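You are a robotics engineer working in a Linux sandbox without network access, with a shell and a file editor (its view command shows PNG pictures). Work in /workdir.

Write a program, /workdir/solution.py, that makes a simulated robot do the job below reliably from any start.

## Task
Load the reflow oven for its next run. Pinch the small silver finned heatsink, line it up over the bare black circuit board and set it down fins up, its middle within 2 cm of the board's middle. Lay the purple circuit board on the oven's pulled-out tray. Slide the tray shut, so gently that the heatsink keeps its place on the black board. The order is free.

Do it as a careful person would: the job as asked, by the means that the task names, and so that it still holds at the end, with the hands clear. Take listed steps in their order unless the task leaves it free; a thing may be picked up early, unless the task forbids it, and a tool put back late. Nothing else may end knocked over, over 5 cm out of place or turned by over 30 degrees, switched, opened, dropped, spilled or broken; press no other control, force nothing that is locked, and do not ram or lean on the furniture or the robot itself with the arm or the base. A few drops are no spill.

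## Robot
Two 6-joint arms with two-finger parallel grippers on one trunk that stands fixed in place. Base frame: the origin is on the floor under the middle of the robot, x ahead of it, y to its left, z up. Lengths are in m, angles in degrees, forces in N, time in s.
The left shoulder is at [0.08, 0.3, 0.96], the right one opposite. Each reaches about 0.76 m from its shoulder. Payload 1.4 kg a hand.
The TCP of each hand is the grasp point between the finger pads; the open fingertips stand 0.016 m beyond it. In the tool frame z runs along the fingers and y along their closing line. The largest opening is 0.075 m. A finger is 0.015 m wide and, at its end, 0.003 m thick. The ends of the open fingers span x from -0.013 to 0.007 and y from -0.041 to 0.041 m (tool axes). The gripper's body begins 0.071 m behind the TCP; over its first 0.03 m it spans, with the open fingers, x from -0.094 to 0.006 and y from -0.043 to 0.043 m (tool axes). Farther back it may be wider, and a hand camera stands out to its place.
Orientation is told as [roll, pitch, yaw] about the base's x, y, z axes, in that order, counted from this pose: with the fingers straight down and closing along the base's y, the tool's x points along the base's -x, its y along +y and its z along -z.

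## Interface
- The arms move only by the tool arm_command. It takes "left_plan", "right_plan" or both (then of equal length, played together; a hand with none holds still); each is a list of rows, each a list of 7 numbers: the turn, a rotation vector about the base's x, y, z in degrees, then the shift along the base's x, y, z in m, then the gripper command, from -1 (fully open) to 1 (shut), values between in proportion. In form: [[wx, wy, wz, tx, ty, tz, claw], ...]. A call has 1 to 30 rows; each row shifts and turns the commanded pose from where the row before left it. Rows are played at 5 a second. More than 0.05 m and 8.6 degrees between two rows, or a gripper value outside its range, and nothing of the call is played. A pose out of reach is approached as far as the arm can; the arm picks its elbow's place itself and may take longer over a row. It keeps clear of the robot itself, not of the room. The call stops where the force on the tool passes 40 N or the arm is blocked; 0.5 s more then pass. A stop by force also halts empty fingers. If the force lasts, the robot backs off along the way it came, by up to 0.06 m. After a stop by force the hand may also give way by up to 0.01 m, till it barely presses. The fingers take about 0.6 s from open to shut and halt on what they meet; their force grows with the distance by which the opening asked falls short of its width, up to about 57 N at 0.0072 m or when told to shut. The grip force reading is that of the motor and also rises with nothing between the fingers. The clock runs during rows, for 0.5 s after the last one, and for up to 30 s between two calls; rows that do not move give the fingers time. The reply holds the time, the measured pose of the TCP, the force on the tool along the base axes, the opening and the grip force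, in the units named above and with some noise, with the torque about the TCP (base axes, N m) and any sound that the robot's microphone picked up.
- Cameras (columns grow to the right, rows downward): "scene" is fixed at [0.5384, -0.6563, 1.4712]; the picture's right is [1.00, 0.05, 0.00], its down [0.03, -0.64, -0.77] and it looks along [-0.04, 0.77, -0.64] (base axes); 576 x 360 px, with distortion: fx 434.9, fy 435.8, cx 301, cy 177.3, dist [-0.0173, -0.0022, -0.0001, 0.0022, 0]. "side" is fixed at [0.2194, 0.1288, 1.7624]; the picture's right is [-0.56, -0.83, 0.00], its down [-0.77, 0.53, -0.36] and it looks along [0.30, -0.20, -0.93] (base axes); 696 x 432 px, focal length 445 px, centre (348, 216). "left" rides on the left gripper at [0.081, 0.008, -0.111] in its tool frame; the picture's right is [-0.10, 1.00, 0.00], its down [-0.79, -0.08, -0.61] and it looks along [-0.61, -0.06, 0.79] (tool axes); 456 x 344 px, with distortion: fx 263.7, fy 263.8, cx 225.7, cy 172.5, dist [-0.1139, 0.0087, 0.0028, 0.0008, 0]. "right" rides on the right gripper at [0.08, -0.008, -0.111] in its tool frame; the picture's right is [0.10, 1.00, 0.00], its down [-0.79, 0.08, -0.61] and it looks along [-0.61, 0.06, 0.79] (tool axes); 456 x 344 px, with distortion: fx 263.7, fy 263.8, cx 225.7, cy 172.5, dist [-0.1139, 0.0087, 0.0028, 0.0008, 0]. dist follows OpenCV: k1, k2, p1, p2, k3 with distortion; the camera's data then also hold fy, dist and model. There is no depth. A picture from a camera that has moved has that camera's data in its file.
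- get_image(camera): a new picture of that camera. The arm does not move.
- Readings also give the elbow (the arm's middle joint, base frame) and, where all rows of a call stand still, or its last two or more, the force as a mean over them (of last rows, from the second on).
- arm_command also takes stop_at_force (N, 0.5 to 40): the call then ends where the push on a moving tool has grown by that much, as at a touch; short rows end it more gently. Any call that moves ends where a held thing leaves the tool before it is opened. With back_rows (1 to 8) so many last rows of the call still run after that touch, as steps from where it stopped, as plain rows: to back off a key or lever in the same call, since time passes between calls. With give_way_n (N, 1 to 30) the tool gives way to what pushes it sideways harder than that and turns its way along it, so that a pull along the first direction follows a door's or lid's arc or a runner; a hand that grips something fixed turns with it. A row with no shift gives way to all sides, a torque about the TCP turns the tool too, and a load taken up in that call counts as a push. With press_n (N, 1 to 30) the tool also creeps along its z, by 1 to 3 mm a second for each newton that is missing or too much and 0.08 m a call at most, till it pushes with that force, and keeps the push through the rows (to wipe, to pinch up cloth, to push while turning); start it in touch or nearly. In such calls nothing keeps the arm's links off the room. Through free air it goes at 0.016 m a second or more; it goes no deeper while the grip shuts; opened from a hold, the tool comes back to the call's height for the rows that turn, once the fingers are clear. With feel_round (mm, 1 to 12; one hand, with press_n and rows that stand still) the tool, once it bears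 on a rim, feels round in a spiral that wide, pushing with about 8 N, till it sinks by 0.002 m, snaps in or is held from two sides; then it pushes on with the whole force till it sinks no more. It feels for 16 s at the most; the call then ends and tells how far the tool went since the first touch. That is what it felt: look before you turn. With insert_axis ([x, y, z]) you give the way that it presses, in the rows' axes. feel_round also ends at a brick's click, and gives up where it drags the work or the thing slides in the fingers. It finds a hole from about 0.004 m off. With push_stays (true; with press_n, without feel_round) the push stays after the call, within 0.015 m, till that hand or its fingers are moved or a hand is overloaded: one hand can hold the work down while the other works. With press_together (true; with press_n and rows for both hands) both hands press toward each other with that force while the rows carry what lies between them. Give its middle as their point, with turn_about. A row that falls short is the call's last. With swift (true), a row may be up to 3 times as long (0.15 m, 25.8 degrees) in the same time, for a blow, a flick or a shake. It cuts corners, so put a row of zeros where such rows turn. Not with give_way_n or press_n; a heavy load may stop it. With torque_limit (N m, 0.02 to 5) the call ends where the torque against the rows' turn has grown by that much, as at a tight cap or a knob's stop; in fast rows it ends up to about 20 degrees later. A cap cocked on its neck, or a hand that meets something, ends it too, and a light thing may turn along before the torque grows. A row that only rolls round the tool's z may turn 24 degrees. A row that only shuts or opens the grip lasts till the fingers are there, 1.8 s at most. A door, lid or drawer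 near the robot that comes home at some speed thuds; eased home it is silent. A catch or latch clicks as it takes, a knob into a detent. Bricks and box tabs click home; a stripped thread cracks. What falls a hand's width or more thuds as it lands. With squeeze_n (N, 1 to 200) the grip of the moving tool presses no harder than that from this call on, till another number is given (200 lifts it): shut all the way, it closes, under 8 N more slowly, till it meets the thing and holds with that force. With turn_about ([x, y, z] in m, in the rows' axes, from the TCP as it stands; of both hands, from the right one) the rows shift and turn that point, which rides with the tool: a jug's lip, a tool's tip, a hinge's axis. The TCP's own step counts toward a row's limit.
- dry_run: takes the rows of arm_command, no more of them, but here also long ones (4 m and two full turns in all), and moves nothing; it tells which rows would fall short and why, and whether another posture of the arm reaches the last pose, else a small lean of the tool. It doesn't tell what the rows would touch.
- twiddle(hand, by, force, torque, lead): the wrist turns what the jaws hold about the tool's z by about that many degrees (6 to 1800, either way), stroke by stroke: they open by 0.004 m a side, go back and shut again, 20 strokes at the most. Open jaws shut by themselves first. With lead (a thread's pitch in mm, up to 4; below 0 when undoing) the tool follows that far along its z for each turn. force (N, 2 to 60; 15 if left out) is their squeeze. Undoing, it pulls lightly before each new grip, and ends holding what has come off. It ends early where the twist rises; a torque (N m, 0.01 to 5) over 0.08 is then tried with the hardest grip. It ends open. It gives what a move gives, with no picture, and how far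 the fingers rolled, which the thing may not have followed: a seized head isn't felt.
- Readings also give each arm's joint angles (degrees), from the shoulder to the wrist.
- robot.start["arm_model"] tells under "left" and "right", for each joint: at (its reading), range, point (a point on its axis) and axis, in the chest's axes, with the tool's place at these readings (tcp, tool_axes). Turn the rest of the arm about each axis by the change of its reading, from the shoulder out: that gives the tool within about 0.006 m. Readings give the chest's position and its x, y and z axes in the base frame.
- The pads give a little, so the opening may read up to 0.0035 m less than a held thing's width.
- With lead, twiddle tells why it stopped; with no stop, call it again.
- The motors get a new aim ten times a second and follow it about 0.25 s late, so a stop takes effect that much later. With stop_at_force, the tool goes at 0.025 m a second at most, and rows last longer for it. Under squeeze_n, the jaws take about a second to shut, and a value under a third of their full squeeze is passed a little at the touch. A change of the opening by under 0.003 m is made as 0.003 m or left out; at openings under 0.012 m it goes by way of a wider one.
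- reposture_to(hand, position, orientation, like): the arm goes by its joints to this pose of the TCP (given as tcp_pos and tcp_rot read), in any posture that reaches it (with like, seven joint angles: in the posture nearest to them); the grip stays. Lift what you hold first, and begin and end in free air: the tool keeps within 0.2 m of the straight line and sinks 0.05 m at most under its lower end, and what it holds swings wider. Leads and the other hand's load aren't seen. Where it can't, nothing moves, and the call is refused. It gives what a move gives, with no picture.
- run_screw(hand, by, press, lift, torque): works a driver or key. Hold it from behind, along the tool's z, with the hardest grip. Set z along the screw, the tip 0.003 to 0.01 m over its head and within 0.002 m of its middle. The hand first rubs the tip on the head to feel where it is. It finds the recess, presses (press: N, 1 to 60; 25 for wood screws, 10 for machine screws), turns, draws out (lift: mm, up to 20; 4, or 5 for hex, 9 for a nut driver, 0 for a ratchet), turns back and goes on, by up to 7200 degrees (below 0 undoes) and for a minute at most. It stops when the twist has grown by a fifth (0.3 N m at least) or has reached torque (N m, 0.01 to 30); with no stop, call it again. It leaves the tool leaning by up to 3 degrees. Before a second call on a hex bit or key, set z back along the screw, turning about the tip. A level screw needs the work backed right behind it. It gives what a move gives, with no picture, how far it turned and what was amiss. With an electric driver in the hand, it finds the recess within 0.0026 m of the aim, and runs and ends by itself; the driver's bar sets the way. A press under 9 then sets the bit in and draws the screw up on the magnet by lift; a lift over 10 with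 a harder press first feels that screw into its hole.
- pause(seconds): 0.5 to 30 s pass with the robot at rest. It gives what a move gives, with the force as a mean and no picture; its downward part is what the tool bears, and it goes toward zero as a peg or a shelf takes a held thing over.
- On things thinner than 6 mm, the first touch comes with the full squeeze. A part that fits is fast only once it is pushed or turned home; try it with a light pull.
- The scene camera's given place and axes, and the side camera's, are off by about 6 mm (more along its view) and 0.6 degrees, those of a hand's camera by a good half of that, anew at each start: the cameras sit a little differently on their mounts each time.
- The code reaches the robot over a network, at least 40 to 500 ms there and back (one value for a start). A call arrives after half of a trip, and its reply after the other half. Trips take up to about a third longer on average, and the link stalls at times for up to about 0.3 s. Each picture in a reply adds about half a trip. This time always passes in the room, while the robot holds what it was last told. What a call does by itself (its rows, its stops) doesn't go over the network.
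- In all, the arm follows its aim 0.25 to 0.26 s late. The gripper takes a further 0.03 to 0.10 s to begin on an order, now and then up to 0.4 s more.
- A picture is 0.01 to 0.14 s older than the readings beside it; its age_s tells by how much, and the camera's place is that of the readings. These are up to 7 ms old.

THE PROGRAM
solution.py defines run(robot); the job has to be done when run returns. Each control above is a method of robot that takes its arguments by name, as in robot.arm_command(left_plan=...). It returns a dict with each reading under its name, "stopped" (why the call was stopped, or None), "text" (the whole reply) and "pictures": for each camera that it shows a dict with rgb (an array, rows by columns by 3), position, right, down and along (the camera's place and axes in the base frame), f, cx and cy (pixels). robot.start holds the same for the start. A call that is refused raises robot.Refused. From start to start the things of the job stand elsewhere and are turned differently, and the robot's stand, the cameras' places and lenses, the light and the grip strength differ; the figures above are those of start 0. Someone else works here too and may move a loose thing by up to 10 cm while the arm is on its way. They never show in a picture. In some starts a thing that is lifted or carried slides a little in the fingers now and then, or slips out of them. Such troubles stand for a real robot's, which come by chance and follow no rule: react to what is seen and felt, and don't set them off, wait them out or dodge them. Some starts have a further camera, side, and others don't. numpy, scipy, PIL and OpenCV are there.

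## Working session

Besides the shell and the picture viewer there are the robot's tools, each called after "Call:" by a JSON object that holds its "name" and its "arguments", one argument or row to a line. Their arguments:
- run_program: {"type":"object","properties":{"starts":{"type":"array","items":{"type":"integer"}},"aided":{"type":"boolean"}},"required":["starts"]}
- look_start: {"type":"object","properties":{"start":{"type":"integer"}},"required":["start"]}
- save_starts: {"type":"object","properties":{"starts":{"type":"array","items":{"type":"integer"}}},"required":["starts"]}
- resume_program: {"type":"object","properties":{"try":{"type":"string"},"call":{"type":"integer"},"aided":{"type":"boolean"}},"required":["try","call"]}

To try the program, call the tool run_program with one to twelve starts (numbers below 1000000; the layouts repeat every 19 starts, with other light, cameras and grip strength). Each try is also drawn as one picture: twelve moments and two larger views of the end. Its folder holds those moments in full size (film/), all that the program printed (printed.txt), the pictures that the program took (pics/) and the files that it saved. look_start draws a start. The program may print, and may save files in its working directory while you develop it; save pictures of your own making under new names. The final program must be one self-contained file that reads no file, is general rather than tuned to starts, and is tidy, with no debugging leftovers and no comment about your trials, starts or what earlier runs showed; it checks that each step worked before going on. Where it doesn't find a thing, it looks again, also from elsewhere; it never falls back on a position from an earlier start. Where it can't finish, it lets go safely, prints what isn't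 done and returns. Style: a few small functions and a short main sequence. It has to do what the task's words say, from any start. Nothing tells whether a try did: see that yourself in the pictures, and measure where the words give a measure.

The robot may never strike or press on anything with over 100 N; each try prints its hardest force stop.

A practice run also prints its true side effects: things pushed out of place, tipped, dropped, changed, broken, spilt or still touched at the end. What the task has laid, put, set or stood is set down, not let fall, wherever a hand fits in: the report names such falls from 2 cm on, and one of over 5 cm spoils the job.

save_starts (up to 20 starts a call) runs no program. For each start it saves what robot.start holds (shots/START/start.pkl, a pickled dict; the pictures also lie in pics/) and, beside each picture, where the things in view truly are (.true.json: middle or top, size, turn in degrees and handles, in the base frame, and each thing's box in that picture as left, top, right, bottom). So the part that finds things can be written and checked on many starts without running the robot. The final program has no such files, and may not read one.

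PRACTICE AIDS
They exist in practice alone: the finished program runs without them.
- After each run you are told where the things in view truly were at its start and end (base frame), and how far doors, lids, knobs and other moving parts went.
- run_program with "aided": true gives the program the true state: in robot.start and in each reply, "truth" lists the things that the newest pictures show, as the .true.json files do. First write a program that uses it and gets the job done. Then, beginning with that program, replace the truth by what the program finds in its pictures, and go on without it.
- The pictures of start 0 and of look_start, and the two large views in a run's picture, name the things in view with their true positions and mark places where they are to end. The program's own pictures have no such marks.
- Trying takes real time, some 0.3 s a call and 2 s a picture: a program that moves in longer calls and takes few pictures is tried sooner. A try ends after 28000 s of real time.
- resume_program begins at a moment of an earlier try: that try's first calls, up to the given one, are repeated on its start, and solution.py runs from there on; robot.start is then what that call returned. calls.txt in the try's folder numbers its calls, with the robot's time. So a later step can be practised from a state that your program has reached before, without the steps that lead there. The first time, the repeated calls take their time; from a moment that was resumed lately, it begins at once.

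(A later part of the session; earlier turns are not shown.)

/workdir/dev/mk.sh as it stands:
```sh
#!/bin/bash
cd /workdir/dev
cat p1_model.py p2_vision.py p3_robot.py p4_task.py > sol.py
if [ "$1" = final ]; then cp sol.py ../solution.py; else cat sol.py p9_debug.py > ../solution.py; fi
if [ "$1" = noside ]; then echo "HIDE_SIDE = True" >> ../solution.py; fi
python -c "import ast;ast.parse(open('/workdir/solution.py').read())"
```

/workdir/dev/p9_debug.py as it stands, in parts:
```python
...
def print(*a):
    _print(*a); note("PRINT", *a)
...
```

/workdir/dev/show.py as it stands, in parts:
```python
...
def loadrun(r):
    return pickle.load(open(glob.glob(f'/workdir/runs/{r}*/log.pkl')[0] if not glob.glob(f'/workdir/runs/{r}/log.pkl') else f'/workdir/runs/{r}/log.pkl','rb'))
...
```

```bash
cd /workdir/dev && cat p4_task.py; cat p9_debug.py
```

```text
# ---------------------------------------------------------------- finding things

BENCH_ZONE = (((-0.2, 0.1), (-0.55, 0.55)), BENCH_Z)
TRAY_ZONE = (((-0.09, 0.09), (-0.14, 0.14)), TRAY_Z)
SURE = 0.45                                                     # match quality that counts as found


def find_cell(robot):
    """Finds the oven with its pulled-out tray in a fixed camera; lifts the hands out of the way if need be."""
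    marks = [mark((low[0], high[0]), (low[1], high[1]), high[2], tint, 0.008, 0.025)
             for low, high, tint in (PANEL, TRAY, LANDMARKS[0], LANDMARKS[2])]
    pictures = robot.start["pictures"]
    for _ in range(3):
        views = [View(pictures[name], *camera_pose(pictures[name])) for name in FIXED_CAMERAS if name in pictures]
        origin, quality = search(views, marks, ((0.35, 0.8), (-0.35, 0.35)), 0, np.arange(-12, 13, 3.0), pitch=0.01)
        if quality > 0.35:
            return Cell(robot, origin)
        rows = [[0, 0, 0, -0.005, 0, 0.02, -1]] * 4
        robot.arm_command(left_plan=rows, right_plan=rows)
        pictures = {name: robot.get_image(camera=name)["pictures"][name] for name in pictures}
    return None


def survey(cell):
    """Parks the hands and returns the views of all cameras."""
    for hand in cell.hands:
        hand.park()
    near = [hand.look() for hand in cell.hands]
    return cell.look() + [view for view in near if view.registered]


def locate(cell, part, views, skip_lookalikes=True):
    """Searches the tray and the bench for the part and notes its place; tells whether it was seen."""
    blockers = cell.fixtures() + (part.lookalikes if skip_lookalikes else [])
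    zones = [TRAY_ZONE] if part is cell.black else [TRAY_ZONE, BENCH_ZONE]
    results = [search(views, part.marks, *zone, np.arange(0, part.period, 12.0), blockers) for zone in zones]
    place, quality = max(results, key=lambda result: result[1])
    if quality >= SURE:
        part.place = place
    return quality >= SURE


def measure(hand, part, view):
    """Measures the part from close by, near where it is thought to be; tells whether it is there."""
    fixtures, (x, y, level, _) = hand.cell.fixtures(), part.place
    zone = (x - 0.025, x + 0.025), (y - 0.025, y + 0.025)
    guesses = [part.place, search([view], part.marks, zone, level, np.arange(0, part.period, 12.0), fixtures)[0]]
    fits = [(*view.measure(part.details, guess, fixtures), guess[3]) for guess in guesses]
    middle, turn, quality, yaw = max(fits, key=lambda fit: fit[2])
    if quality >= SURE:
        middle = hand.level(view, middle, turn, level + part.details[0][0])
        turned = (yaw + np.degrees(turn[2]) - part.place[3] + part.period / 2) % part.period - part.period / 2
        part.place = np.r_[middle[:2], level, part.place[3] + turned]
    return quality >= SURE


def shade(cell, points, eyes):
    """The share of the points that is hidden from each eye."""
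    return hidden(np.broadcast_to(points, (len(eyes), *points.shape)), eyes[:, None], cell.fixtures()).mean(1)


def viewpoint(hand, points, distance, near, weight):
    """A pose, not far from a given one, from which the hand's camera has the points below its fingers; its cost."""
    target = points.mean(0)

    def cost(free):
        poses = np.c_[free, np.zeros(len(free))]
        axes = tool_axes(poses)
        eyes = poses[:, :3] + axes @ EYE
        span = np.linalg.norm(target - eyes, axis=1)
        sight = np.einsum("ni,nij->nj", target - eyes, axes) / span[:, None]
        below = np.degrees(np.arctan2(-SIGHT[0], SIGHT[2]) - np.arctan2(-sight[:, 0], sight[:, 2]))
        depression = np.degrees(np.arcsin((eyes[:, 2] - target[2]) / span))
        tried = sum(np.exp(-((eyes - eye) ** 2).sum(1) / 0.06 ** 2) for eye in hand.poor_views)
        return (risk(hand.gaps(poses, hand.opening), 0.009) + ((below - 14) / 12) ** 2 + (sight[:, 1] / 0.25) ** 2
                + (np.maximum(42 - depression, 0) / 20) ** 2 + (3 * (span / distance - 1)) ** 2
                + 3 * shade(hand.cell, points, eyes) + 2 * tried + weight * stride(poses - near))

    low, high = np.r_[target + [-0.3, -0.3, 0.05], -110, 0], np.r_[target + [0.1, 0.3, 0.3], 110, 60]
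    best, least = optimise(cost, low, high, 800, 12, [near[:5] + [0, 0, 0.02, 0, 0]])
    return np.r_[best, 0], least


def bring(hand, pose):
    """Takes one hand to a pose, with the other out of its way."""
    for other in hand.cell.hands:
        if other is not hand:
            other.park()
    hand.travel(pose)


def peer(cell, points, distance, weight):
    """Brings the better placed hand over the points; returns it and its view."""
    options = [(*viewpoint(hand, points, distance, hand.pose, weight), hand) for hand in cell.hands]
    pose, _, hand = min(options, key=lambda option: option[1])
    bring(hand, pose)
    return hand, hand.look()


def find(cell, part, views):
    """Finds the part in the given views, or else looks for it from nearer by."""
    if locate(cell, part, views):
        return
    spots = [(0, -0.06, TRAY_Z), (0, 0.06, TRAY_Z)]
    if part is not cell.black:
        spots += [(-0.08, y, BENCH_Z) for y in (-0.24, -0.42, 0.24, 0.42)] + [(-0.17, 0, BENCH_Z)]
    last = part.place[:3] if part.place is not None else (-0.08, 0.3 if part is cell.purple else -0.3, BENCH_Z)
    for spot in sorted(spots, key=lambda point: np.linalg.norm(np.subtract(point, last))):
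        hand, view = peer(cell, spot + grid((-0.03, 0.03), (-0.03, 0.03), (0.01,)), 0.26, 0.5)
        if locate(cell, part, [view], skip_lookalikes=False):
            return
        hand.poor_views.append(view.eye)
    raise Setback(f"the {part.name} is nowhere to be seen")


def not_there(hand, part, view):
    """Notes that a close look did not show the part, and gives up the step."""
    hand.poor_views.append(view.eye)
    part.lookalikes.append((part.place[:3] - 0.02, part.place[:3] + 0.025))
    raise Setback(f"the {part.name} is not where it seemed to be")


# ---------------------------------------------------------------- planning a transfer

def margin(cell, part, places, base):
    """How much room for error the places leave: to the middle of a base part, or else as a free spot on the tray."""
    if base is not None:
        return 0.02 - np.linalg.norm(places[..., :2] - base.place[:2], axis=-1) - 2 * (places[..., 2] < TRAY_Z)
    points = part.points(places, (9, 7, 1))
    inside = np.minimum(points[..., :2] - TRAY[0][:2], TRAY[1][:2] - points[..., :2]).min(-1)
    apart = [other.distance(points) for other in cell.parts if other is not part and other.place is not None]
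    return np.min([inside, *apart], 0).min(-1) - 2 * (places[..., 2] < TRAY_Z)


@dataclass
class Transfer:
    """How a hand takes a part and sets it down, on a base part or else on a free spot of the tray.

    The settings are, for the pick: skew to the grip's heading, pinch offset, pitch, slant of the approach;
    and for setting down: x and y from the goal's middle, the hand's yaw, added pitch, roll, slant of the retreat.
    """
    hand: Hand
    part: Part
    grip: Grip
    base: Part
    settings: np.ndarray = None
    cost: float = np.inf

    def landing(self, places, offset, yaw, pitch, roll, slant):
        """The pose in which the hand holds the part at its place, and the pose above from which it gets there."""
        poses = np.stack(np.broadcast_arrays(0.0, 0.0, 0.0, wrap(yaw), pitch, roll), -1)
        axes, back = tool_axes(poses), turn_z([-1, 0, 0], yaw)
        pinch = places[..., :3] + turn_z(self.grip.point, places[..., 3]) + back * offset[..., None]
        poses[..., :2] = (pinch - axes @ PINCH)[..., :2]
        poses[..., 2] = places[..., 2] + self.grip.height - (axes[..., 2, :] @ fingertips(0).T).min(-1)
        above = poses.copy()
        above[..., :3] += 0.04 * (back * slant[..., None] + [0, 0, 1])
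        return poses, above

    def pick_poses(self, settings):
        skew, offset, pitch, slant = settings.T[:4]
        place = self.part.place
        return self.landing(place, offset, place[3] + self.grip.heading + skew, pitch, 0, slant)

    def places(self, settings):
        middle = self.base.place[:3] + [0, 0, self.base.size[2]] if self.base else np.array([0, 0, TRAY_Z])
        x, y, yaw = settings.T[4:7]
        return np.stack(np.broadcast_arrays(middle[0] + x, middle[1] + y, middle[2], yaw - self.grip.heading), -1)

    def put_poses(self, settings):
        _, offset, pitch, _, _, _, yaw, nod, roll, slant = settings.T
        return self.landing(self.places(settings), offset, yaw, pitch + nod, roll, slant)

    def gaps(self, poses, opening):
        skip = [self.part]
        return np.concatenate([self.hand.gaps(pose, opening, skip, True) for pose in poses], -1)

    def pick_cost(self, settings):
        skew, offset, pitch, slant = settings.T[:4]
        return (risk(self.gaps(self.pick_poses(settings), self.grip.opening)) + 0.3 * (skew / 15) ** 2
                + 0.15 * (offset / 0.012) ** 2 + 0.2 * (pitch / 50) ** 2 + 0.05 * slant)

    def put_cost(self, settings):
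        places, (nod, roll, slant) = self.places(settings), settings.T[7:]
        room = margin(self.hand.cell, self.part, places, self.base)
        poses = self.put_poses(settings)
        cost = risk(self.gaps(poses, self.grip.release)) + risk(room[:, None] - 0.009)
        if self.base:       # best square to the base, and with the base in sight
            eyes = poses[1][:, :3] + tool_axes(poses[1]) @ EYE
            cost += 0.1 * np.sin(np.radians(2 * (places[:, 3] - self.base.place[3]))) ** 2
            cost += 0.4 * shade(self.hand.cell, self.base.points(self.base.place, (2, 2, 1)), eyes)
        return cost + 0.4 * (nod / 10) ** 2 + 0.4 * (roll / 6) ** 2 + 0.05 * slant

    def plan(self):
        """Chooses all settings, or with the part in hand those for setting it down."""
        x, y = (0.01, 0.01) if self.base else (0.065, 0.115)
        low, high = np.array([[-15, 0, 0, 0, -x, -y, -130, -10, -6, 0], [15, self.grip.play, 58, 1, x, y, 130, 10, 6, 1]])
        if len(self.hand.load):
            low[:4] = high[:4] = self.settings[:4]

            def cost(settings):
                return self.put_cost(settings) + 2 * stride(self.put_poses(settings)[1] - self.hand.pose)
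            self.settings, _ = optimise(cost, low, high, 600, 10, [self.settings])
        else:
            self.settings, self.cost = optimise(lambda s: self.pick_cost(s) + self.put_cost(s), low, high, 600, 16)
        return self

    def can_pick(self):
        return self.gaps(self.pick_poses(self.settings), self.grip.opening).min() > 0

    def can_put(self):
        room = margin(self.hand.cell, self.part, self.places(self.settings), self.base)
        return room > 0.006 and self.gaps(self.put_poses(self.settings), self.grip.release).min() > 0


def choose_transfer(cell, part, base):
    """The safest transfer; if the base cannot be served directly, one to a free spot from which it can."""
    hands = cell.hands if abs(part.place[1]) < 0.16 else [cell.hands[int(part.place[1] < 0)]]
    for goal in dict.fromkeys([base, None]):
        options = [Transfer(hand, part, grip, goal).plan() for hand in hands for grip in part.grips]
        options = [option for option in options if option.can_pick() and option.can_put()]
        if options:
            return min(options, key=lambda option: option.cost)
    raise Setback(f"no hand can get at the {part.name}")


# ---------------------------------------------------------------- the steps of the job

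DOWN, UP, INWARD = (0, 0, -1), (0, 0, 1), (1, 0, 0)


def approach(cell, part, base):
    """Brings a hand over the part, checked from close by, and returns the transfer to be made."""
    for _ in range(3):
        transfer, planned = choose_transfer(cell, part, base), part.place
        hand, above = transfer.hand, transfer.pick_poses(transfer.settings)[1]
        bring(hand, viewpoint(hand, part.points(planned, (2, 2, 2)), 0.19, above, 5)[0])
        view = hand.look()
        if not measure(hand, part, view):
            not_there(hand, part, view)
        if stride(part.place - planned) < 0.03 and transfer.can_pick():
            return transfer
    raise Setback(f"the {part.name} does not stay where it was seen")


def lower(hand, pose, depth):
    """Lowers the hand to a pose, and up to depth beyond it unless it touches; tells whether it got there."""
    share = min(0.015 / max(hand.tcp[2] - pose[2], 1e-3), 1)
    hand.follow([pose + share * (hand.pose - pose)], 0.05)
    wound = hand.creep(pose + [0, 0, 0.005, 0, 0, 0], DOWN, 0.016)
    if wound < 0.006:
        wound = hand.creep(pose - [0, 0, depth, 0, 0, 0], DOWN, 0.006)
    if wound > 0.004:
        hand.move_by([0, 0, wound])
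    return hand.tcp[2] - pose[2]


def rise(hand, pose, above):
    """Leaves a landing by the way it came, straight up at first."""
    hand.creep(hand.pose + [0, 0, 0.008, 0, 0, 0], UP, 0.04, 0.008, 0.03)
    hand.move_by(0.8 * (above - pose)[:3])


def pick(transfer):
    hand, part, grip = transfer.hand, transfer.part, transfer.grip
    hand.set_opening(grip.opening)
    hand.travel(transfer.pick_poses(transfer.settings)[1])
    seen = part.place
    if measure(hand, part, hand.look()) and stride(part.place - seen) > 0.03:
        raise Setback(f"the {part.name} has moved")
    pose, above = transfer.pick_poses(transfer.settings)
    hand.settle(above, 0.003)
    if lower(hand, pose, 0.001) > 0.006:
        raise Setback(f"the fingers did not get down beside the {part.name}")
    hand.set_opening(0, squeeze_n=30)
    if abs(hand.opening - grip.width) > 0.005:
        raise Setback(f"the fingers closed to {hand.opening:.3f} m, not on the {part.name}")
    square = transfer.pick_poses(transfer.settings * np.r_[0, np.ones(9)])[0]
    hand.load = (part.points(part.place) - square[:3]) @ tool_axes(square)
    rise(hand, pose, above)
    check_hold(transfer)


def check_hold(transfer):
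    if transfer.hand.opening < transfer.grip.width - 0.006:
        transfer.hand.load = NO_LOAD
        raise Setback(f"the {transfer.part.name} slipped out of the fingers")


def set_down(transfer, pose, above):
    """Lowers the part from above till it bears, lets go and withdraws."""
    hand = transfer.hand
    hand.settle(above, 0.003)
    if lower(hand, pose, 0.015) > 0.02:
        raise Setback(f"the {transfer.part.name} met something on its way down")
    check_hold(transfer)
    hand.load = NO_LOAD
    hand.set_opening(transfer.grip.release)
    rise(hand, pose, above)
    hand.set_opening(MAX_OPENING)


def put(cell, transfer):
    hand, part = transfer.hand, transfer.part
    for _ in range(4):
        hand.travel(transfer.put_poses(transfer.settings)[1], [part], 0.07)
        check_hold(transfer)
        view = hand.look()
        if not measure(hand, cell.black, view):
            locate(cell, cell.black, [view] + cell.look())
        pose, above = transfer.plan().put_poses(transfer.settings)
        if not transfer.can_put():
            raise Setback(f"there is no room to set the {part.name} down")
        if stride(above - hand.pose) < 0.025:
            set_down(transfer, pose, above)
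            part.place = transfer.places(transfer.settings)
            return
    raise Setback(f"the place for the {part.name} keeps changing")


def inspect(cell, part):
    """Measures a part on the tray, and the black board with it."""
    hand, view = peer(cell, part.points(part.place, (2, 2, 2)), 0.19, 4)
    if not measure(hand, part, view):
        not_there(hand, part, view)
    view.cover(part.points(part.place, (2, 2, 2)), 0.001)
    measure(hand, cell.black, view)


def recover(cell, transfer):
    """Puts back whatever is still held, opens the fingers and lifts the hands clear."""
    if transfer and len(transfer.hand.load):
        try:
            check_hold(transfer)
            pose, above = transfer.pick_poses(transfer.settings)
            transfer.hand.travel(above, [transfer.part], 0.07)
            set_down(transfer, pose, above)
        except Setback as setback:
            print(f"While putting it back: {setback}.")
    for hand in cell.hands:
        if len(hand.load):
            hand.creep(hand.pose - [0, 0, 0.12, 0, 0, 0], DOWN, 0.016)
            hand.load = NO_LOAD
        if hand.claw > -1:
            hand.set_opening(min(hand.opening + 0.02, MAX_OPENING))
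            hand.creep(hand.pose + [0, 0, 0.035, 0, 0, 0], UP, 0.04, 0.012, 0.04)
            hand.set_opening(MAX_OPENING)


def load(cell, part, base=None):
    """Gets the part onto its base, or else onto a free spot of the tray; tells whether it is there."""
    transfer = None
    for _ in range(8):
        try:
            recover(cell, transfer)
            views = survey(cell)
            find(cell, cell.black, views)
            find(cell, part, views)
            if margin(cell, part, part.place, base) < 0.005:
                transfer = approach(cell, part, base)
                pick(transfer)
                put(cell, transfer)
            inspect(cell, part)
            if margin(cell, part, part.place, base) >= 0.005:
                return True
        except Setback as setback:
            print(f"Looking again: {setback}.")
    recover(cell, transfer)
    return False


def push_tray(cell):
    """Pushes the panel slowly with closed fingers, and eases it home till it goes no farther."""
    hand, start = cell.hands[0], cell.slid

    def push_poses(settings, slid):
        y, z, yaw, pitch = settings.T
        poses = np.stack(np.broadcast_arrays(PANEL[0][0] + slid, y, z, yaw, pitch, 0), -1)
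        poses[..., :3] -= tool_axes(poses) @ [-0.003, 0, 0.019]
        return poses

    def cost(settings):
        total = (((settings - [0.06, 0.94, -10, 75]) / [0.1, 0.02, 30, 15]) ** 2).sum(1)
        for cell.slid in (TRAVEL, start):
            total += risk(hand.gaps(push_poses(settings, cell.slid), 0, cell.parts, True))
        return total

    settings, _ = optimise(cost, (0.02, 0.92, -40, 50), (0.13, 0.95, 20, 85), 300, 8)
    bring(hand, push_poses(settings, start - 0.04))
    hand.look()
    hand.set_opening(0, squeeze_n=10)
    hand.settle(push_poses(settings, start - 0.02))
    hand.creep(push_poses(settings, TRAVEL - 0.012), INWARD, 0.1, 0.01, 0.025)
    hand.creep(push_poses(settings, TRAVEL + 0.06), INWARD, 0.02, 0.004, 0.004)
    cell.slid = TRAVEL
    hand.creep(push_poses(settings, TRAVEL - 0.05), (-1, 0, 0), 0.15, 0.02, 0.06)


def shut_tray(cell):
    """Shuts the tray and checks that it is home; tells whether it is."""
    marks = [mark((-0.158, -0.146), (-0.06, 0.06), 0.9, DARK, 0.004), mark(*zip(PANEL[0][:2], PANEL[1]), PANEL[1][2], WHITE, 0.004, 0.02)]
    for part in cell.parts:
        part.place = None
    for _ in range(3):
        try:
            push_tray(cell)
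        except Setback as setback:
            print(f"Looking again: {setback}.")
            cell.hands[0].move_by([-0.04, 0, 0])
        place, quality = search(survey(cell), marks, ((0, TRAVEL + 0.01), (0, 0)), 0, np.array([0, 0.5]), LANDMARKS)
        if quality > 0.3:
            cell.slid = min(place[0], TRAVEL)
        if cell.slid > TRAVEL - 0.006:
            return True
    return False


def run(robot):
    cell = find_cell(robot)
    if cell is None:
        print("Not done: the oven was not found.")
        return
    done = load(cell, cell.purple) and load(cell, cell.heatsink, cell.black) and shut_tray(cell)
    for hand in cell.hands:
        hand.park()
    print("Done." if done else "Not done.")


# ---------------------------------------------------------------- development only
import pickle, time, traceback
np.set_printoptions(suppress=True, linewidth=200, precision=3)
LOG, NOTES, T = [], [], {}
def note(*a):
    NOTES.append(f"[{len(LOG)}] " + " ".join(str(x) for x in a))
def mm(v): return np.round(np.asarray(v) * 1000).astype(int)
def ps(p): return f"{mm(p[:3])}{np.round(p[3:]).astype(int)}"
class Spy:
    def __init__(s, robot):
        s.robot, s.start, s.Refused = robot, dict(robot.start), robot.Refused
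        if HIDE_SIDE: s.start["pictures"] = {k: v for k, v in s.start["pictures"].items() if k != "side"}
        LOG.append(("start", {}, dict(s.start))); s.truth(s.start)
    def truth(s, r):
        for t in r.get("truth", []) or []: T[t["name"]] = t
    def __getattr__(s, n):
        def call(**kw):
            r = getattr(s.robot, n)(**kw); LOG.append((n, kw, dict(r))); s.truth(r)
            if r.get("stopped"): note("STOPPED", r["stopped"])
            for k in r:
                if "out of reach" in k or "sound" in k or "heard" in k: note("!!", k, r[k])
            return r
        return call
VIEWS = []
def wrapfn(obj, name, after):
    f = getattr(obj, name) if not isinstance(obj, dict) else obj[name]
    def g(*a, **k):
        r = f(*a, **k); after(r, *a, **k); return r
    obj.__setitem__(name, g) if isinstance(obj, dict) else setattr(obj, name, g)
G = globals()
def _reg(r, v, boxes, pivot, doubt):
    note("  reg", v.registered, v.fit[0], "/", v.fit[1], f"chi{v.fit[2]:.0f}", mm(r[0][:3]), np.degrees(r[0][3:]).round(1), "sd", (np.sqrt(np.diag(r[1]))[:3] * 1000).round(1))
wrapfn(View, "register", _reg)
def _mask(r, cell, view, owner=None):
    view.call = len(LOG) - 1; VIEWS.append(view); view.slid = cell.slid
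wrapfn(Cell, "mask_arms", _mask)
SEARCHES = []
def tru(name):
    tn = {"heatsink": "heatsink", "black board": "bare bus board", "purple board": "lighting board"}.get(name)
    if tn in T and "reflow oven tray" in T0:
        return "true " + ps(np.r_[np.array(T[tn]["centre"]) - np.array(T0["reflow oven tray"]["top"]) * [1, 1, 0], T[tn]["yaw"]])
    return ""
def _search(r, views, marks, zone, level, *a, **k):
    name = next((p.name for p in CELL[0].parts if p.marks is marks), "?") if CELL else "cell"
    SEARCHES.append((name, [getattr(v, "call", -1) for v in views], zone, level, r))
    if len(views) > 1 or zone[0][1] - zone[0][0] > 0.1:
        note("  search", name[:5], len(views), "views", ps(r[0]), f"q{r[1]:.2f}", tru(name))
wrapfn(G, "search", _search)
FITS = []
wrapfn(View, "measure", lambda r, v, *a: FITS.append(r))
def _measure(r, hand, part, view):
    m, t, q = max(FITS[-2:], key=lambda f: f[2])
    note("  measure", part.name[:5], r, f"q{q:.2f} dz", mm(m[2] - part.place[2] - part.details[0][0]), np.degrees(t[:2]).round(1), ps(part.place), tru(part.name))
wrapfn(G, "measure", _measure)
_print = print
def print(*a):
    _print(*a); note("PRINT", *a)
CELL, T0 = [], {}
wrapfn(G, "find_cell", lambda r, robot: (CELL.append(r), T0.update(T)))
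wrapfn(G, "choose_transfer", lambda t, *a: note("plan", t.hand.name, t.part.name, "base" if t.base else "free", "head", t.grip.heading, t.settings, f"cost {t.cost:.2f}", "gaps", mm(t.gaps(t.pick_poses(t.settings), t.grip.opening).min()), mm(t.gaps(t.put_poses(t.settings), t.grip.release).min())))
wrapfn(Hand, "travel", lambda r, h, goal, *a, **k: note("travel", h.name, ps(goal), "off", ps(h.pose - goal)))
wrapfn(Hand, "creep", lambda r, h, goal, way, *a, **k: note("creep", h.name, way, "off", ps(h.pose - goal), "wound", mm(r)))
wrapfn(G, "lower", lambda r, h, pose, depth: note("lower", h.name, ps(pose), "off", ps(h.pose - pose)))
wrapfn(Hand, "set_opening", lambda r, h, o, **k: note("opening", h.name, mm(o), "->", mm(h.opening)))
HIDE_SIDE = False
_run = run
def run(robot):
    t0 = time.process_time()
    try:
        _run(Spy(robot))
    except Exception:
        note(traceback.format_exc()); print(traceback.format_exc()[-400:])
    print("calls", len(LOG), "cpu", round(time.process_time() - t0))
    open("notes.txt", "w").write("\n".join(NOTES) + "\n")
    pickle.dump(dict(log=LOG, searches=SEARCHES, origin=(CELL[0].origin, CELL[0].turn) if CELL else None,
                     views={v.call: (v.eye, v.axes, np.packbits(v.free > 0.5), v.slid, v.registered) for v in VIEWS}), open("log.pkl", "wb"))
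```

```bash
cd /workdir/dev && cat show.py tm.py; ls ../runs; cat ../runs/006_start0/notes.txt | cut -c1-190
```

```text
import lib, sys, pickle, glob
from sol import *
def loadrun(r):
    return pickle.load(open(glob.glob(f'/workdir/runs/{r}*/log.pkl')[0] if not glob.glob(f'/workdir/runs/{r}/log.pkl') else f'/workdir/runs/{r}/log.pkl','rb'))
def getview(L,i):
    n,kw,r=L['log'][i]; p=r['pictures'][kw['camera']]; eye,axes,free,slid,reg=L['views'][i]
    v=View(p,eye,axes); v.free=np.unpackbits(free)[:v.free.size].reshape(v.free.shape).astype(np.float32); v.registered=reg; v.slid=slid; v.rgb=p['rgb']; v.cam=kw['camera']; return v
def marksof(slid):
    st=[slid,0,0]; return LANDMARKS+[(np.add(l,st),np.add(h,st),t) for l,h,t in(PANEL,TRAY)]
def draw(L,i,sc=1.4,v=None):
    v=v or getview(L,i); im=v.rgb.copy(); m=v.free<.5; im[m]=(im[m]*.6+np.array([90,0,0])*.4+20).astype(np.uint8)
    im=cv2.resize(im,None,fx=sc,fy=sc,interpolation=cv2.INTER_CUBIC)
    B=marksof(v.slid); P=outline(B,v.eye)[0]
    def dot(uv,c,r=1.5):
        for u in uv:
            if abs(u).max()<3000: cv2.circle(im,tuple(np.round(((u+.5)*sc-.5)*16).astype(int).tolist()),int(r*16),c,-1,cv2.LINE_AA,4)
    dot(v.project(P),(255,0,0)); pts,found,nrm,vis=v.find_edges(B,2); ok=abs(((v.project(pts)-found)*nrm).sum(1))<1; dot(v.project(pts[ok]),(0,255,0))
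    parts={p.name:p for p in (make_heatsink(),*make_boards())}
    for name,calls,zone,level,(pl,q) in L['searches']:
        if i in calls and name in parts:
            p=parts[name]; z=p.size[2] if name=='heatsink' else .0016
            c=pl[:3]+turn_z(np.array([[-1,-1,0],[1,-1,0],[1,1,0],[-1,1,0]])*np.array(p.size)/2+[0,0,z],pl[3]); uv=(v.project(c)+.5)*sc-.5
            if abs(uv).max()<3000:
                cv2.polylines(im,[np.round(uv*16).astype(np.int32)],True,(255,255,0) if q>.45 else (255,0,255),1,cv2.LINE_AA,4)
                cv2.putText(im,f'{name[0]}{q:.2f}',tuple(uv[0].astype(int).tolist()),0,.4,(255,255,0),1,cv2.LINE_AA)
    return lib.label(im,f'{i} {v.cam} {v.registered}')
if __name__=='__main__':
    ims=[]
    for a in sys.argv[1:]:
        r,idx=a.split(':'); L=loadrun(r); ims+=[draw(L,int(i)-1) for i in idx.split(',')]
    lib.save('a',lib.tile(ims,3 if len(ims)>4 else 2))
from show import *
import time
np.set_printoptions(suppress=True,precision=0,linewidth=200)
parts={p.name:p for p in (make_heatsink(),*make_boards())}
TN={"heatsink": "heatsink", "black board": "bare bus board", "purple board": "lighting board"}
FIX=LANDMARKS+KEEP_OUT+[PANEL,TRAY,HANDLE]
def truths(L):
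    T={}; out=[]
    for n,kw,r in L['log']:
        for t in r.get('truth') or []: T[t['name']]=t
        if not out: t0=np.array(T['reflow oven tray']['top'])*[1,1,0]
        out.append({k:np.r_[np.array(T[v]['centre'])-t0-[0,0,parts[k].size[2]/2],T[v]['yaw']] for k,v in TN.items() if v in T})
    return out
def cases(runs):
    for r in runs:
        L=loadrun(r); TT=truths(L); seen=set()
        for name,calls,zone,level,(pl,q) in L['searches']:
            if len(calls)==1 and name in parts and zone[0][1]-zone[0][0]<.1 and (name,calls[0]) not in seen:
                seen.add((name,calls[0])); tr=TT[calls[0]][name]
                if np.hypot(tr[0]-np.mean(zone[0]),tr[1]-np.mean(zone[1]))<.03: yield r,calls[0],name,getview(L,calls[0]),tr,pl
if __name__=='__main__':
    rng=np.random.default_rng(1); rows=[]
    for r,i,name,v,tr,pl in cases(sys.argv[1:]):
        P=parts[name]; m,t,q=v.measure(P.details,tr,FIX); e=(m-tr[:3]-[0,0,P.details[0][0]])*1e3
        neg=max(v.measure(P.details,tr+np.r_[turn_z([rng.uniform(.035,.07),0,0],rng.uniform(0,360)),rng.uniform(0,360)],FIX)[2] for _ in range(2))
        d=np.linalg.norm(m-v.eye); dep=np.degrees(np.arcsin((v.eye[2]-m[2])/d)); rows.append((q,neg))
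        if q<.8 or neg>.5 or abs(e).max()>10: print(r[4:],i,name[:4],f'dep{dep:.0f} q{q:.2f} neg{neg:.2f}',e,np.degrees(t))
    print(len(rows),np.percentile(np.array(rows)*100,[10,50,90],axis=0).T)
002_start13
003_start12
004_start12
005_start1
005_start10
006_start0
006_start13
006_start16
006_start18
006_start5
006_start7
[1]   search cell 2 views [643 -51   0][0] q0.70 
[3] travel left [-364  379 1050][ 0 20  0] off [-1  0  2][0 0 0]
[5] travel right [-362 -281 1050][ 0 20  0] off [-1 -1  1][0 0 0]
[6]   reg True 176 / 275 chi3 [15  3  5] [-0.2 -1.3 -3.1] sd [2.4 2.5 4.2]
[7]   reg True 219 / 263 chi3 [14  2  9] [-0.6 -2.3 -3.2] sd [1.8 3.9 2.7]
[8]   reg True 196 / 261 chi1 [ 2  3 -6] [ 0.3 -0.4 -0.1] sd [2.6 2.8 4. ]
[9]   reg True 260 / 307 chi1 [-2 -2  0] [ 0.2  0.3 -0.3] sd [3.6 4.1 2.5]
[9]   search black 4 views [ 44 -46 886][154] q0.66 true [ 43 -46 887][153]
[9]   search purpl 4 views [ 45 -45 886][153] q0.23 true [-161  195  857][-171]
[9]   search purpl 4 views [-158  196  850][-172] q0.61 true [-161  195  857][-171]
[9] plan left purple board free head 90 [  0.335   0.004  45.785   0.543  -0.007   0.067 -44.139   1.769   0.33    0.668] cost 1.26 gaps 12 12
[11] travel left [-160  231  924][-78  33   0] off [ 0 -2  2][0 0 0]
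[12]   reg True 64 / 183 chi3 [-4  0 -2] [-0.7  2.2  0.9] sd [1.3 5.8 2.2]
[12]   measure purpl True q0.70 dz 1 [0.1 3.6] [-158  201  850][-171] true [-161  195  857][-171]
[13] opening left 32 -> 32
[14] travel left [-127  242  909][-81  46   0] off [-1 -4  1][0 0 0]
[15]   reg True 87 / 196 chi13 [-3 -4  4] [-0.5 -3.  -0.6] sd [2.  4.4 1.6]
[15]   measure purpl True q0.48 dz 4 [-1.   1.2] [-158  196  850][-173] true [-161  195  857][-171]
[21] creep left (0, 0, -1) off [0 0 0][0 0 0] wound 0
[23] creep left (0, 0, -1) off [1 0 0][0 0 0] wound 0
[23] lower left [-122  215  869][-83  46   0] off [ 1  0 -1][0 0 0]
[24] opening left 0 -> 7
[27] creep left (0, 0, 1) off [-4  1 -1][ 0 -1 -1] wound 0
[30] travel left [-10 123 945][-44  48   0] off [ 0  1 -2][0 0 0]
[31]   reg True 109 / 197 chi1 [ 1  2 -2] [1.2 0.7 0.3] sd [2.  1.3 1.4]
[31]   measure black False q0.00 dz 0 [0. 0.] [ 44 -46 886][154] true [ 43 -46 887][153]
[33]   search black 3 views [ 44 -46 886][154] q0.66 true [ 43 -46 887][153]
[44] creep left (0, 0, -1) off [-1  0 -2][0 0 0] wound 0
[47] creep left (0, 0, -1) off [ 3 -2 12][0 1 0] wound 6
[48] lower left [  5 106 905][-43  48   1] off [ 3 -2 -3][0 1 0]
[49] opening left 28 -> 28
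[51] creep left (0, 0, 1) off [-1  1  0][0 0 0] wound 0
[53] opening left 75 -> 74
[56] travel left [-30 114 972][-48  47   0] off [-1  1  0][0 0 0]
[57]   reg True 202 / 313 chi2 [-5 -2  2] [ 0.4 -0.   0.3] sd [0.7 0.8 0.8]
[57]   measure purpl False q0.43 dz 2 [0.5 0.1] [-11  69 886][-133] true [-12  67 893][-133]
[57] PRINT Looking again: the purple board is not where it seemed to be.
[59] travel left [-364  379 1050][ 0 20  0] off [-3  0  1][0 0 0]
[60]   reg True 173 / 280 chi1 [ 5  1 -1] [ 0.3 -0.3  0.1] sd [2.2 2.8 3. ]
[61]   reg True 218 / 263 chi0 [0 0 0] [-0. -0. -0.] sd [1.5 3.  2.1]
[63]   search black 4 views [ 44 -46 886][154] q0.67 true [ 43 -46 887][153]
[63]   search purpl 4 views [-11  67 886][-134] q0.55 true [-12  67 893][-133]
[63]   search purpl 4 views [ -32 -169  850][101] q0.13 true [-12  67 893][-133]
[65] travel right [-41  18 989][55 48  0] off [ 0 -1  0][0 0 0]
[66]   reg True 105 / 281 chi3 [-8  3  2] [0.6 0.7 1.6] sd [1.1 1.7 1.1]
[66]   measure purpl False q0.40 dz 1 [-1.  -0.6] [-11  67 886][-134] true [-12  67 893][-133]
[66] PRINT Looking again: the purple board is not where it seemed to be.
[68] travel right [-362 -281 1050][ 0 20  0] off [-1  1  0][0 0 0]
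[69]   reg True 174 / 280 chi0 [ 1  1 -1] [-0.1  0.  -0.1] sd [1.8 2.4 2.5]
[70]   reg True 195 / 243 chi3 [7 0 0] [-0.8 -0.7 -1.8] sd [1.8 3.5 2.6]
[72]   search black 4 views [ 44 -46 886][154] q0.67 true [ 43 -46 887][153]
[72]   search purpl 4 views [-11  67 886][-134] q0.55 true [-12  67 893][-133]
[72]   search purpl 4 views [ -11 -190  850][-131] q0.14 true [-12  67 893][-133]
[74] travel right [-60  25 999][27 40  0] off [ 0 -1  0][0 0 0]
[75]   reg True 131 / 292 chi11 [-4  7 -9] [ 1.3  3.6 -0.3] sd [1.6 2.6 1.3]
[75]   measure purpl False q0.30 dz -2 [-0.2  1.5] [-11  67 886][-134] true [-12  67 893][-133]
[75] PRINT Looking again: the purple board is not where it seemed to be.
[77] travel right [-362 -281 1050][ 0 20  0] off [0 0 0][0 0 0]
[78]   reg True 172 / 279 chi0 [0 0 0] [-0.  0. -0.] sd [1.9 2.3 2.4]
[79]   reg True 199 / 234 chi9 [ 5 -5  7] [-1.4 -3.7  0.2] sd [1.9 3.6 2.7]
[81]   search black 4 views [ 44 -46 886][155] q0.67 true [ 43 -46 887][153]
[81]   search purpl 4 views [-11  67 886][-134] q0.55 true [-12  67 893][-133]
[81]   search purpl 4 views [  -6 -165  850][-130] q0.14 true [-12  67 893][-133]
[82] travel left [-55 158 996][-52  43   0] off [1 2 2][1 0 0]
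[83]   reg True 238 / 334 chi2 [-6 -2  3] [-0.4  0.1 -0. ] sd [0.6 0.8 0.9]
[83]   measure purpl False q0.44 dz 2 [0.9 0.1] [-11  67 886][-134] true [-12  67 893][-133]
[83] PRINT Looking again: the purple board is not where it seemed to be.
[85] travel left [-364  379 1050][ 0 20  0] off [0 0 1][0 0 0]
[86]   reg True 169 / 281 chi1 [ 4  0 -2] [ 0.7 -0.2  0.1] sd [1.8 2.6 2.8]
[87]   reg True 200 / 233 chi0 [ 0 -2  0] [0.1 0.  0.1] sd [1.6 3.  2.2]
[89]   search black 4 views [ 44 -46 886][154] q0.67 true [ 43 -46 887][153]
[89]   search purpl 4 views [-11  66 886][-135] q0.55 true [-12  67 893][-133]
[89]   search purpl 4 views [  -7 -165  850][-130] q0.15 true [-12  67 893][-133]
[91] travel left [ -69  110 1005][-26  40   0] off [0 0 2][0 0 0]
[92]   reg True 222 / 306 chi2 [-2  2  0] [-0.8  1.8 -0.2] sd [0.9 1.2 0.9]
[92]   measure purpl True q0.55 dz 1 [-0.   1.5] [-13  67 886][-133] true [-12  67 893][-133]
[92]   measure black False q0.35 dz -2 [-0.1  0.6] [ 44 -46 886][154] true [ 43 -46 887][153]
[95] travel left [-364  379 1050][ 0 20  0] off [-2  1 -1][0 0 0]
[96]   reg True 188 / 285 chi5 [10  5  4] [-0.4 -0.1 -1. ] sd [2.1 2.6 3.4]
[97]   reg True 199 / 235 chi0 [ 0 -1  0] [0. 0. 0.] sd [1.5 2.8 2.1]
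[99]   search black 4 views [ 44 -46 886][154] q0.67 true [ 43 -46 887][153]
[99]   search heats 4 views [ 56 -44 886][162] q0.43 true [ -23 -198  861][110]
[99]   search heats 4 views [ -23 -197  850][110] q0.88 true [ -23 -198  861][110]
[99] plan right heatsink base head 270 [15.     0.008 51.24   0.388 -0.007  0.    48.641  6.894 -4.614  0.611] cost 5.14 gaps 7 8
[101] travel right [ -41 -236  929][40 35  0] off [2 1 1][0 0 0]
[102]   reg True 127 / 213 chi3 [-2 -1 -7] [1.5 0.8 0.3] sd [0.8 1.8 1. ]
[102]   measure heats True q0.78 dz -6 [1.  0.1] [ -10 -194  850][109] true [ -23 -198  861][110]
[103] opening right 72 -> 72
[105] travel right [ -36 -211  912][34 51  0] off [0 0 0][0 0 0]
[106]   reg True 92 / 241 chi1 [-2 -2  0] [0.8 0.2 0.4] sd [0.7 1.4 1. ]
[106]   measure heats True q0.59 dz -3 [ 0.2 -0.8] [ -12 -198  850][109] true [ -23 -198  861][110]
[115] creep right (0, 0, -1) off [3 0 0][0 1 0] wound 0
[116] creep right (0, 0, -1) off [1 0 1][0 0 0] wound 0
[116] lower right [ -26 -207  872][34 51  0] off [1 0 0][0 0 0]
[117] opening right 0 -> 51
[121] creep right (0, 0, 1) off [-4  0 -1][ 0 -2  1] wound 0
[125] travel right [ 10 -76 949][49 58 -5] off [ 1  0 -1][0 0 0]
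[126]   reg True 120 / 169 chi4 [ 0 -1  6] [-0.  -2.   0.3] sd [2.2 4.3 0.9]
[126]   measure black False q0.36 dz 6 [-0.7 -1.6] [ 44 -46 886][154] true [ 43 -46 887][153]
[128]   search black 3 views [ 65 -36 886][-24] q0.28 true [ 43 -46 887][153]
[135] creep right (0, 0, -1) off [ 1 -1  1][0 0 0] wound 0
[137] creep right (0, 0, -1) off [ 3  0 20][ 0  1 -1] wound 8
[138] lower right [ 27 -60 909][49 58 -4] off [2 0 6][ 0  1 -1]
[139] opening right 70 -> 70
[141] creep right (0, 0, 1) off [0 0 0][0 0 0] wound 0
[143] opening right 75 -> 75
[145] travel right [-13 -97 975][45 47  0] off [-1 -1  2][0 0 0]
[146]   reg True 119 / 248 chi1 [ 1  0 -3] [-0.6  0.5 -0.3] sd [2.6 1.5 1.7]
[146]   measure heats True q0.53 dz 3 [-0.  -1.6] [ 46 -48 888][-231] true [ 32 -46 899][129]
[146]   measure black False q0.38 dz 5 [-4.2  4.7] [ 44 -46 886][154] true [ 43 -46 887][153]
[148] travel right [-362 -281 1050][ 0 20  0] off [-1 -2 -1][0 0 0]
[151] travel left [-175   66  952][-6 75  0] off [ 1 -1  1][0 0 0]
[152]   reg True 142 / 215 chi4 [-8 -2  2] [ 2.4 -0.1  0.4] sd [2.  2.6 0.9]
[153] opening left 0 -> 0
[178] creep left (1, 0, 0) off [ 3 -1  0][0 0 0] wound 0
[189] creep left (1, 0, 0) off [-47 -13 -34][-3 -6  1] wound 22
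[195] creep left (-1, 0, 0) off [-8  2  1][0 0 0] wound 0
[198] travel left [-364  379 1050][ 0 20  0] off [0 0 0][0 0 0]
[199]   reg True 216 / 303 chi1 [ 3 -4  2] [-1.7 -0.3  0.4] sd [1.7 3.8 3.7]
[200]   reg True 184 / 226 chi1 [ 1 -2  4] [-1.2  0.4 -0.3] sd [1.8 3.  3.3]
[202]   search ? 4 views [196   1   0][0] q0.53 
[202] PRINT Done.
[202] PRINT calls 202 cpu 36
```

```bash
cd /workdir/dev && ./mk.sh && python show.py 006_start0:102,106,126,146 && for s in 5 16 18; do echo == $s; grep -E "PRINT|plan|!!|STOP|search \?" ../runs/006_start$s/notes.txt | cut -c1-200; done; grep -h heard ../runs/006*/notes.txt | head
```

```text
== 5
[7] plan left purple board free head 90 [  2.143   0.     26.622   0.997  -0.038   0.077 -10.675  -0.099  -1.952   0.235] cost 1.25 gaps 15 14
[58] plan right heatsink base head 270 [-0.266  0.008 49.463  0.    -0.006 -0.    45.988  5.228 -5.504  0.183] cost 2.89 gaps 15 7
[102] PRINT Looking again: the place for the heatsink keeps changing.
[132] plan right heatsink base head 270 [ 0.405  0.007 47.697  0.517 -0.008  0.003 52.397  3.16  -6.     0.579] cost 3.08 gaps 16 6
[248]   search ? 4 views [199   2   0][0] q0.68 
[248] PRINT Done.
[248] PRINT calls 248 cpu 26
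== 16
[7] plan left purple board free head 270 [14.838  0.003  7.069  0.031 -0.043  0.084  0.524  4.375 -0.695  0.   ] cost 2.19 gaps 8 16
[48] plan right heatsink base head 180 [ 0.657  0.006 48.476  0.606  0.004 -0.001 90.275  3.846  0.869  0.693] cost 1.69 gaps 16 16
[74] PRINT Looking again: there is no room to set the heatsink down.
[103] plan right heatsink base head 180 [ 2.163  0.005 48.608  0.279  0.004 -0.001 93.489  5.415 -0.655  0.994] cost 1.69 gaps 16 14
[201]   search ? 4 views [197  -2   0][1] q0.70 
[201] PRINT Done.
[201] PRINT calls 201 cpu 24
== 18
[8] plan left purple board free head 180 [  2.558   0.005  42.162   0.983   0.005   0.083 -84.891   1.497   0.928   0.584] cost 1.16 gaps 14 13
[30] PRINT Looking again: no clear way for the left hand.
[52] plan left purple board free head 180 [  3.62    0.004  45.019   0.149   0.006   0.083 -82.641   0.226   0.801   1.   ] cost 1.21 gaps 13 13
[100] plan right heatsink base head 0 [-15.      0.006  48.944   0.478   0.002  -0.     73.321   1.297   0.005   0.405] cost 1.85 gaps 14 15
[142] PRINT Looking again: the heatsink is not where it seemed to be.
[185] !! heard thud
[201]   search ? 4 views [198   1   0][0] q0.62 
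[201] PRINT Done.
[201] PRINT calls 201 cpu 28
[185] !! heard thud
```

View /workdir/view/a.png

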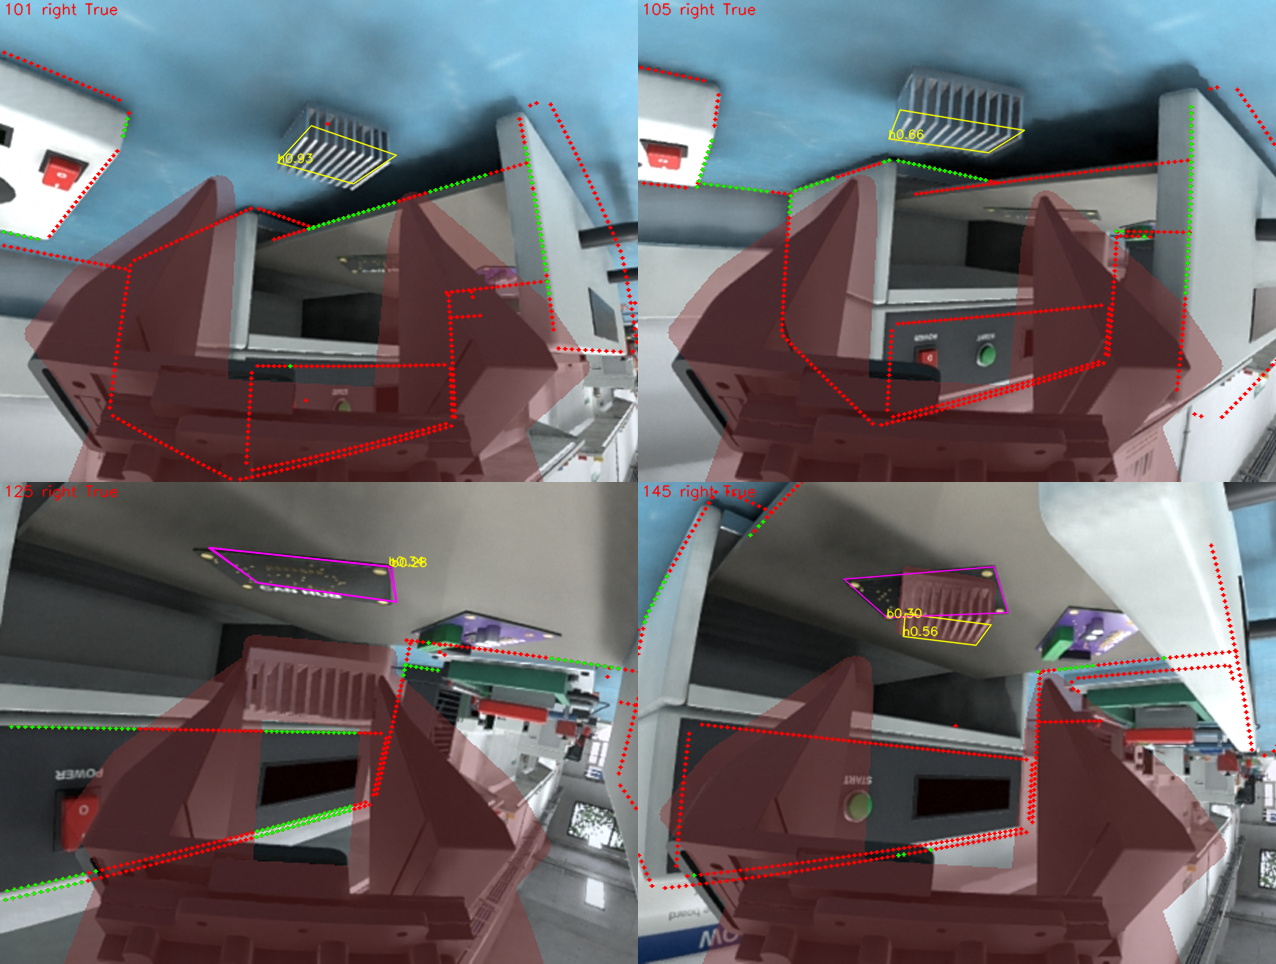

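```bash
cd /workdir/dev && python - <<'E'
from show import *
L=loadrun('006_start0')
n,kw,r=L['log'][101]
print(n,kw,[k for k in r])
for t in r['truth']: print(t)
print({k:v for k,v in r['pictures']['right'].items() if k!='rgb'})
E
sed -n '/\[170\]/,/\[195\]/p' ../runs/006_start18/notes.txt | cut -c1-160 | head -20; grep -n "" ../runs/006_start18/calls.txt | sed -n '178,192p' | cut -c1-220
```

```text
get_image {'camera': 'right'} ['stopped', 'text', 'taken', 'truth', 'pictures']
{'name': 'heatsink', 'centre': [0.617, -0.248, 0.861], 'size': [0.05, 0.04, 0.022], 'yaw': 110.0, 'tilt': 0, 'foot_top_z': [0.85, 0.872]}
{'name': 'bare bus board', 'centre': [0.683, -0.096, 0.887], 'size': [0.09, 0.06, 0.002], 'yaw': 153.0, 'tilt': 0, 'foot_top_z': [0.886, 0.888]}
{'name': 'lighting board', 'centre': [0.628, 0.017, 0.893], 'size': [0.09, 0.06, 0.014], 'yaw': -133.0, 'tilt': 0, 'foot_top_z': [0.886, 0.9]}
{'name': 'reflow oven tray', 'top': [0.64, -0.05, 0.886], 'size': [0.24, 0.14], 'yaw': -90.0}
{'name': 'reflow oven drawer', 'centre': [0.595, -0.05, 0.899], 'handles': [[0.488, -0.05, 0.9]], 'moves': 'slides', 'axis': [-1.0, 0.0, 0.0], 'now': 0.2, 'shut_open': [0.0, 0.2]}
{'name': 'inspection microscope  switch', 'centre': [0.715, -0.362, 0.885], 'handles': [[0.714, -0.362, 0.889]], 'moves': 'turns', 'axis': [0.0, 1.0, 0.0], 'pivot': [0.715, -0.362, 0.884], 'now': -7.0, 'shut_open': [-7.0, 7.0]}
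{'name': 'reflow oven power switch', 'centre': [0.734, -0.17, 1.022], 'handles': [[0.73, -0.17, 1.021]], 'moves': 'turns', 'axis': [0.0, 1.0, 0.0], 'pivot': [0.735, -0.17, 1.022], 'now': -7.0, 'shut_open': [-7.0, 7.0]}
{'name': 'inspection microscope save button', 'centre': [0.705, -0.49, 0.883], 'handles': [[0.705, -0.49, 0.887]], 'moves': 'slides', 'axis': [0.0, 0.0, -1.0], 'now': -0.0, 'shut_open': [0.0, 0.003]}
{'name': 'reflow oven start button', 'centre': [0.736, -0.1, 1.022], 'handles': [[0.732, -0.1, 1.022]], 'moves': 'slides', 'axis': [1.0, 0.0, 0.0], 'now': -0.0, 'shut_open': [0.0, 0.003]}
{'name': 'inspection microscope', 'centre': [0.8, -0.43, 1.015], 'size': [0.18, 0.24, 0.33], 'yaw': -90.0, 'tilt': 0, 'foot_top_z': [0.85, 1.18]}
{'name': 'microscope head', 'centre': [0.812, -0.43, 1.072], 'moves': 'slides', 'axis': [0.0, 0.0, -1.0], 'now': 0.0, 'shut_open': [0.0, 0.03]}
{'name': 'microscope focus dial', 'centre': [0.9, -0.458, 0.99], 'handles': [[0.9, -0.462, 0.99]], 'moves': 'turns', 'axis': [0.0, 1.0, 0.0], 'pivot': [0.9, -0.445, 0.99], 'now': 0.1, 'shut_open': [0.0, 180.0]}
{'name': 'reflow oven', 'centre': [0.89, -0.05, 0.955], 'size': [0.34, 0.3, 0.21], 'yaw': -90.0, 'tilt': 0, 'foot_top_z': [0.85, 1.06]}
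{'name': 'stencil printer lid', 'centre': [0.653, 0.37, 0.884], 'handles': [[0.554, 0.37, 0.892]], 'moves': 'turns', 'axis': [0.0, 1.0, 0.0], 'pivot': [0.746, 0.37, 0.892], 'now': -0.0, 'shut_open': [0.0, 100.0]}
{'name': 'crimper lever', 'centre': [0.603, -0.7, 1.033], 'handles': [[0.538, -0.7, 1.085]], 'moves': 'turns', 'axis': [0.0, -1.0, 0.0], 'pivot': [0.755, -0.7, 0.916], 'now': -38.0, 'shut_open': [-38.0, 2.0]}
{'name': 'stencil squeegee', 'centre': [0.669, 0.44, 0.913], 'handles': [[0.66, 0.44, 0.925]], 'moves': 'slides', 'axis': [0.0, -1.0, 0.0], 'now': 0.0, 'shut_open': [0.0, 0.14]}
{'position': array([ 0.5001, -0.3865,  0.9682]), 'right': array([-0.7413,  0.6708, -0.0194]), 'down': array([0.1987, 0.247 , 0.9484]), 'along': array([ 0.641 ,  0.6992, -0.3165]), 'f': 263.7, 'cx': 225.7, 'cy': 172.5, 'fy': 263.8, 'dist': array([-0.1139,  0.0087,  0.0028,  0.0008,  0.    ]), 'model': 'radial', 'age_s': 0.022}
178:178 341.4 s arm_command
179:179 343.1 s arm_command
180:180 344.9 s arm_command
181:181 347.2 s arm_command
182:182 349.6 s arm_command
183:183 351.9 s arm_command
184:184 354.3 s arm_command
185:185 356.7 s arm_command
186:186 359.1 s arm_command
187:187 362.4 s arm_command
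188:188 365.8 s arm_command
189:189 369.3 s arm_command
190:190 372.9 s arm_command
191:191 374.7 s arm_command
192:192 376.2 s arm_command
```

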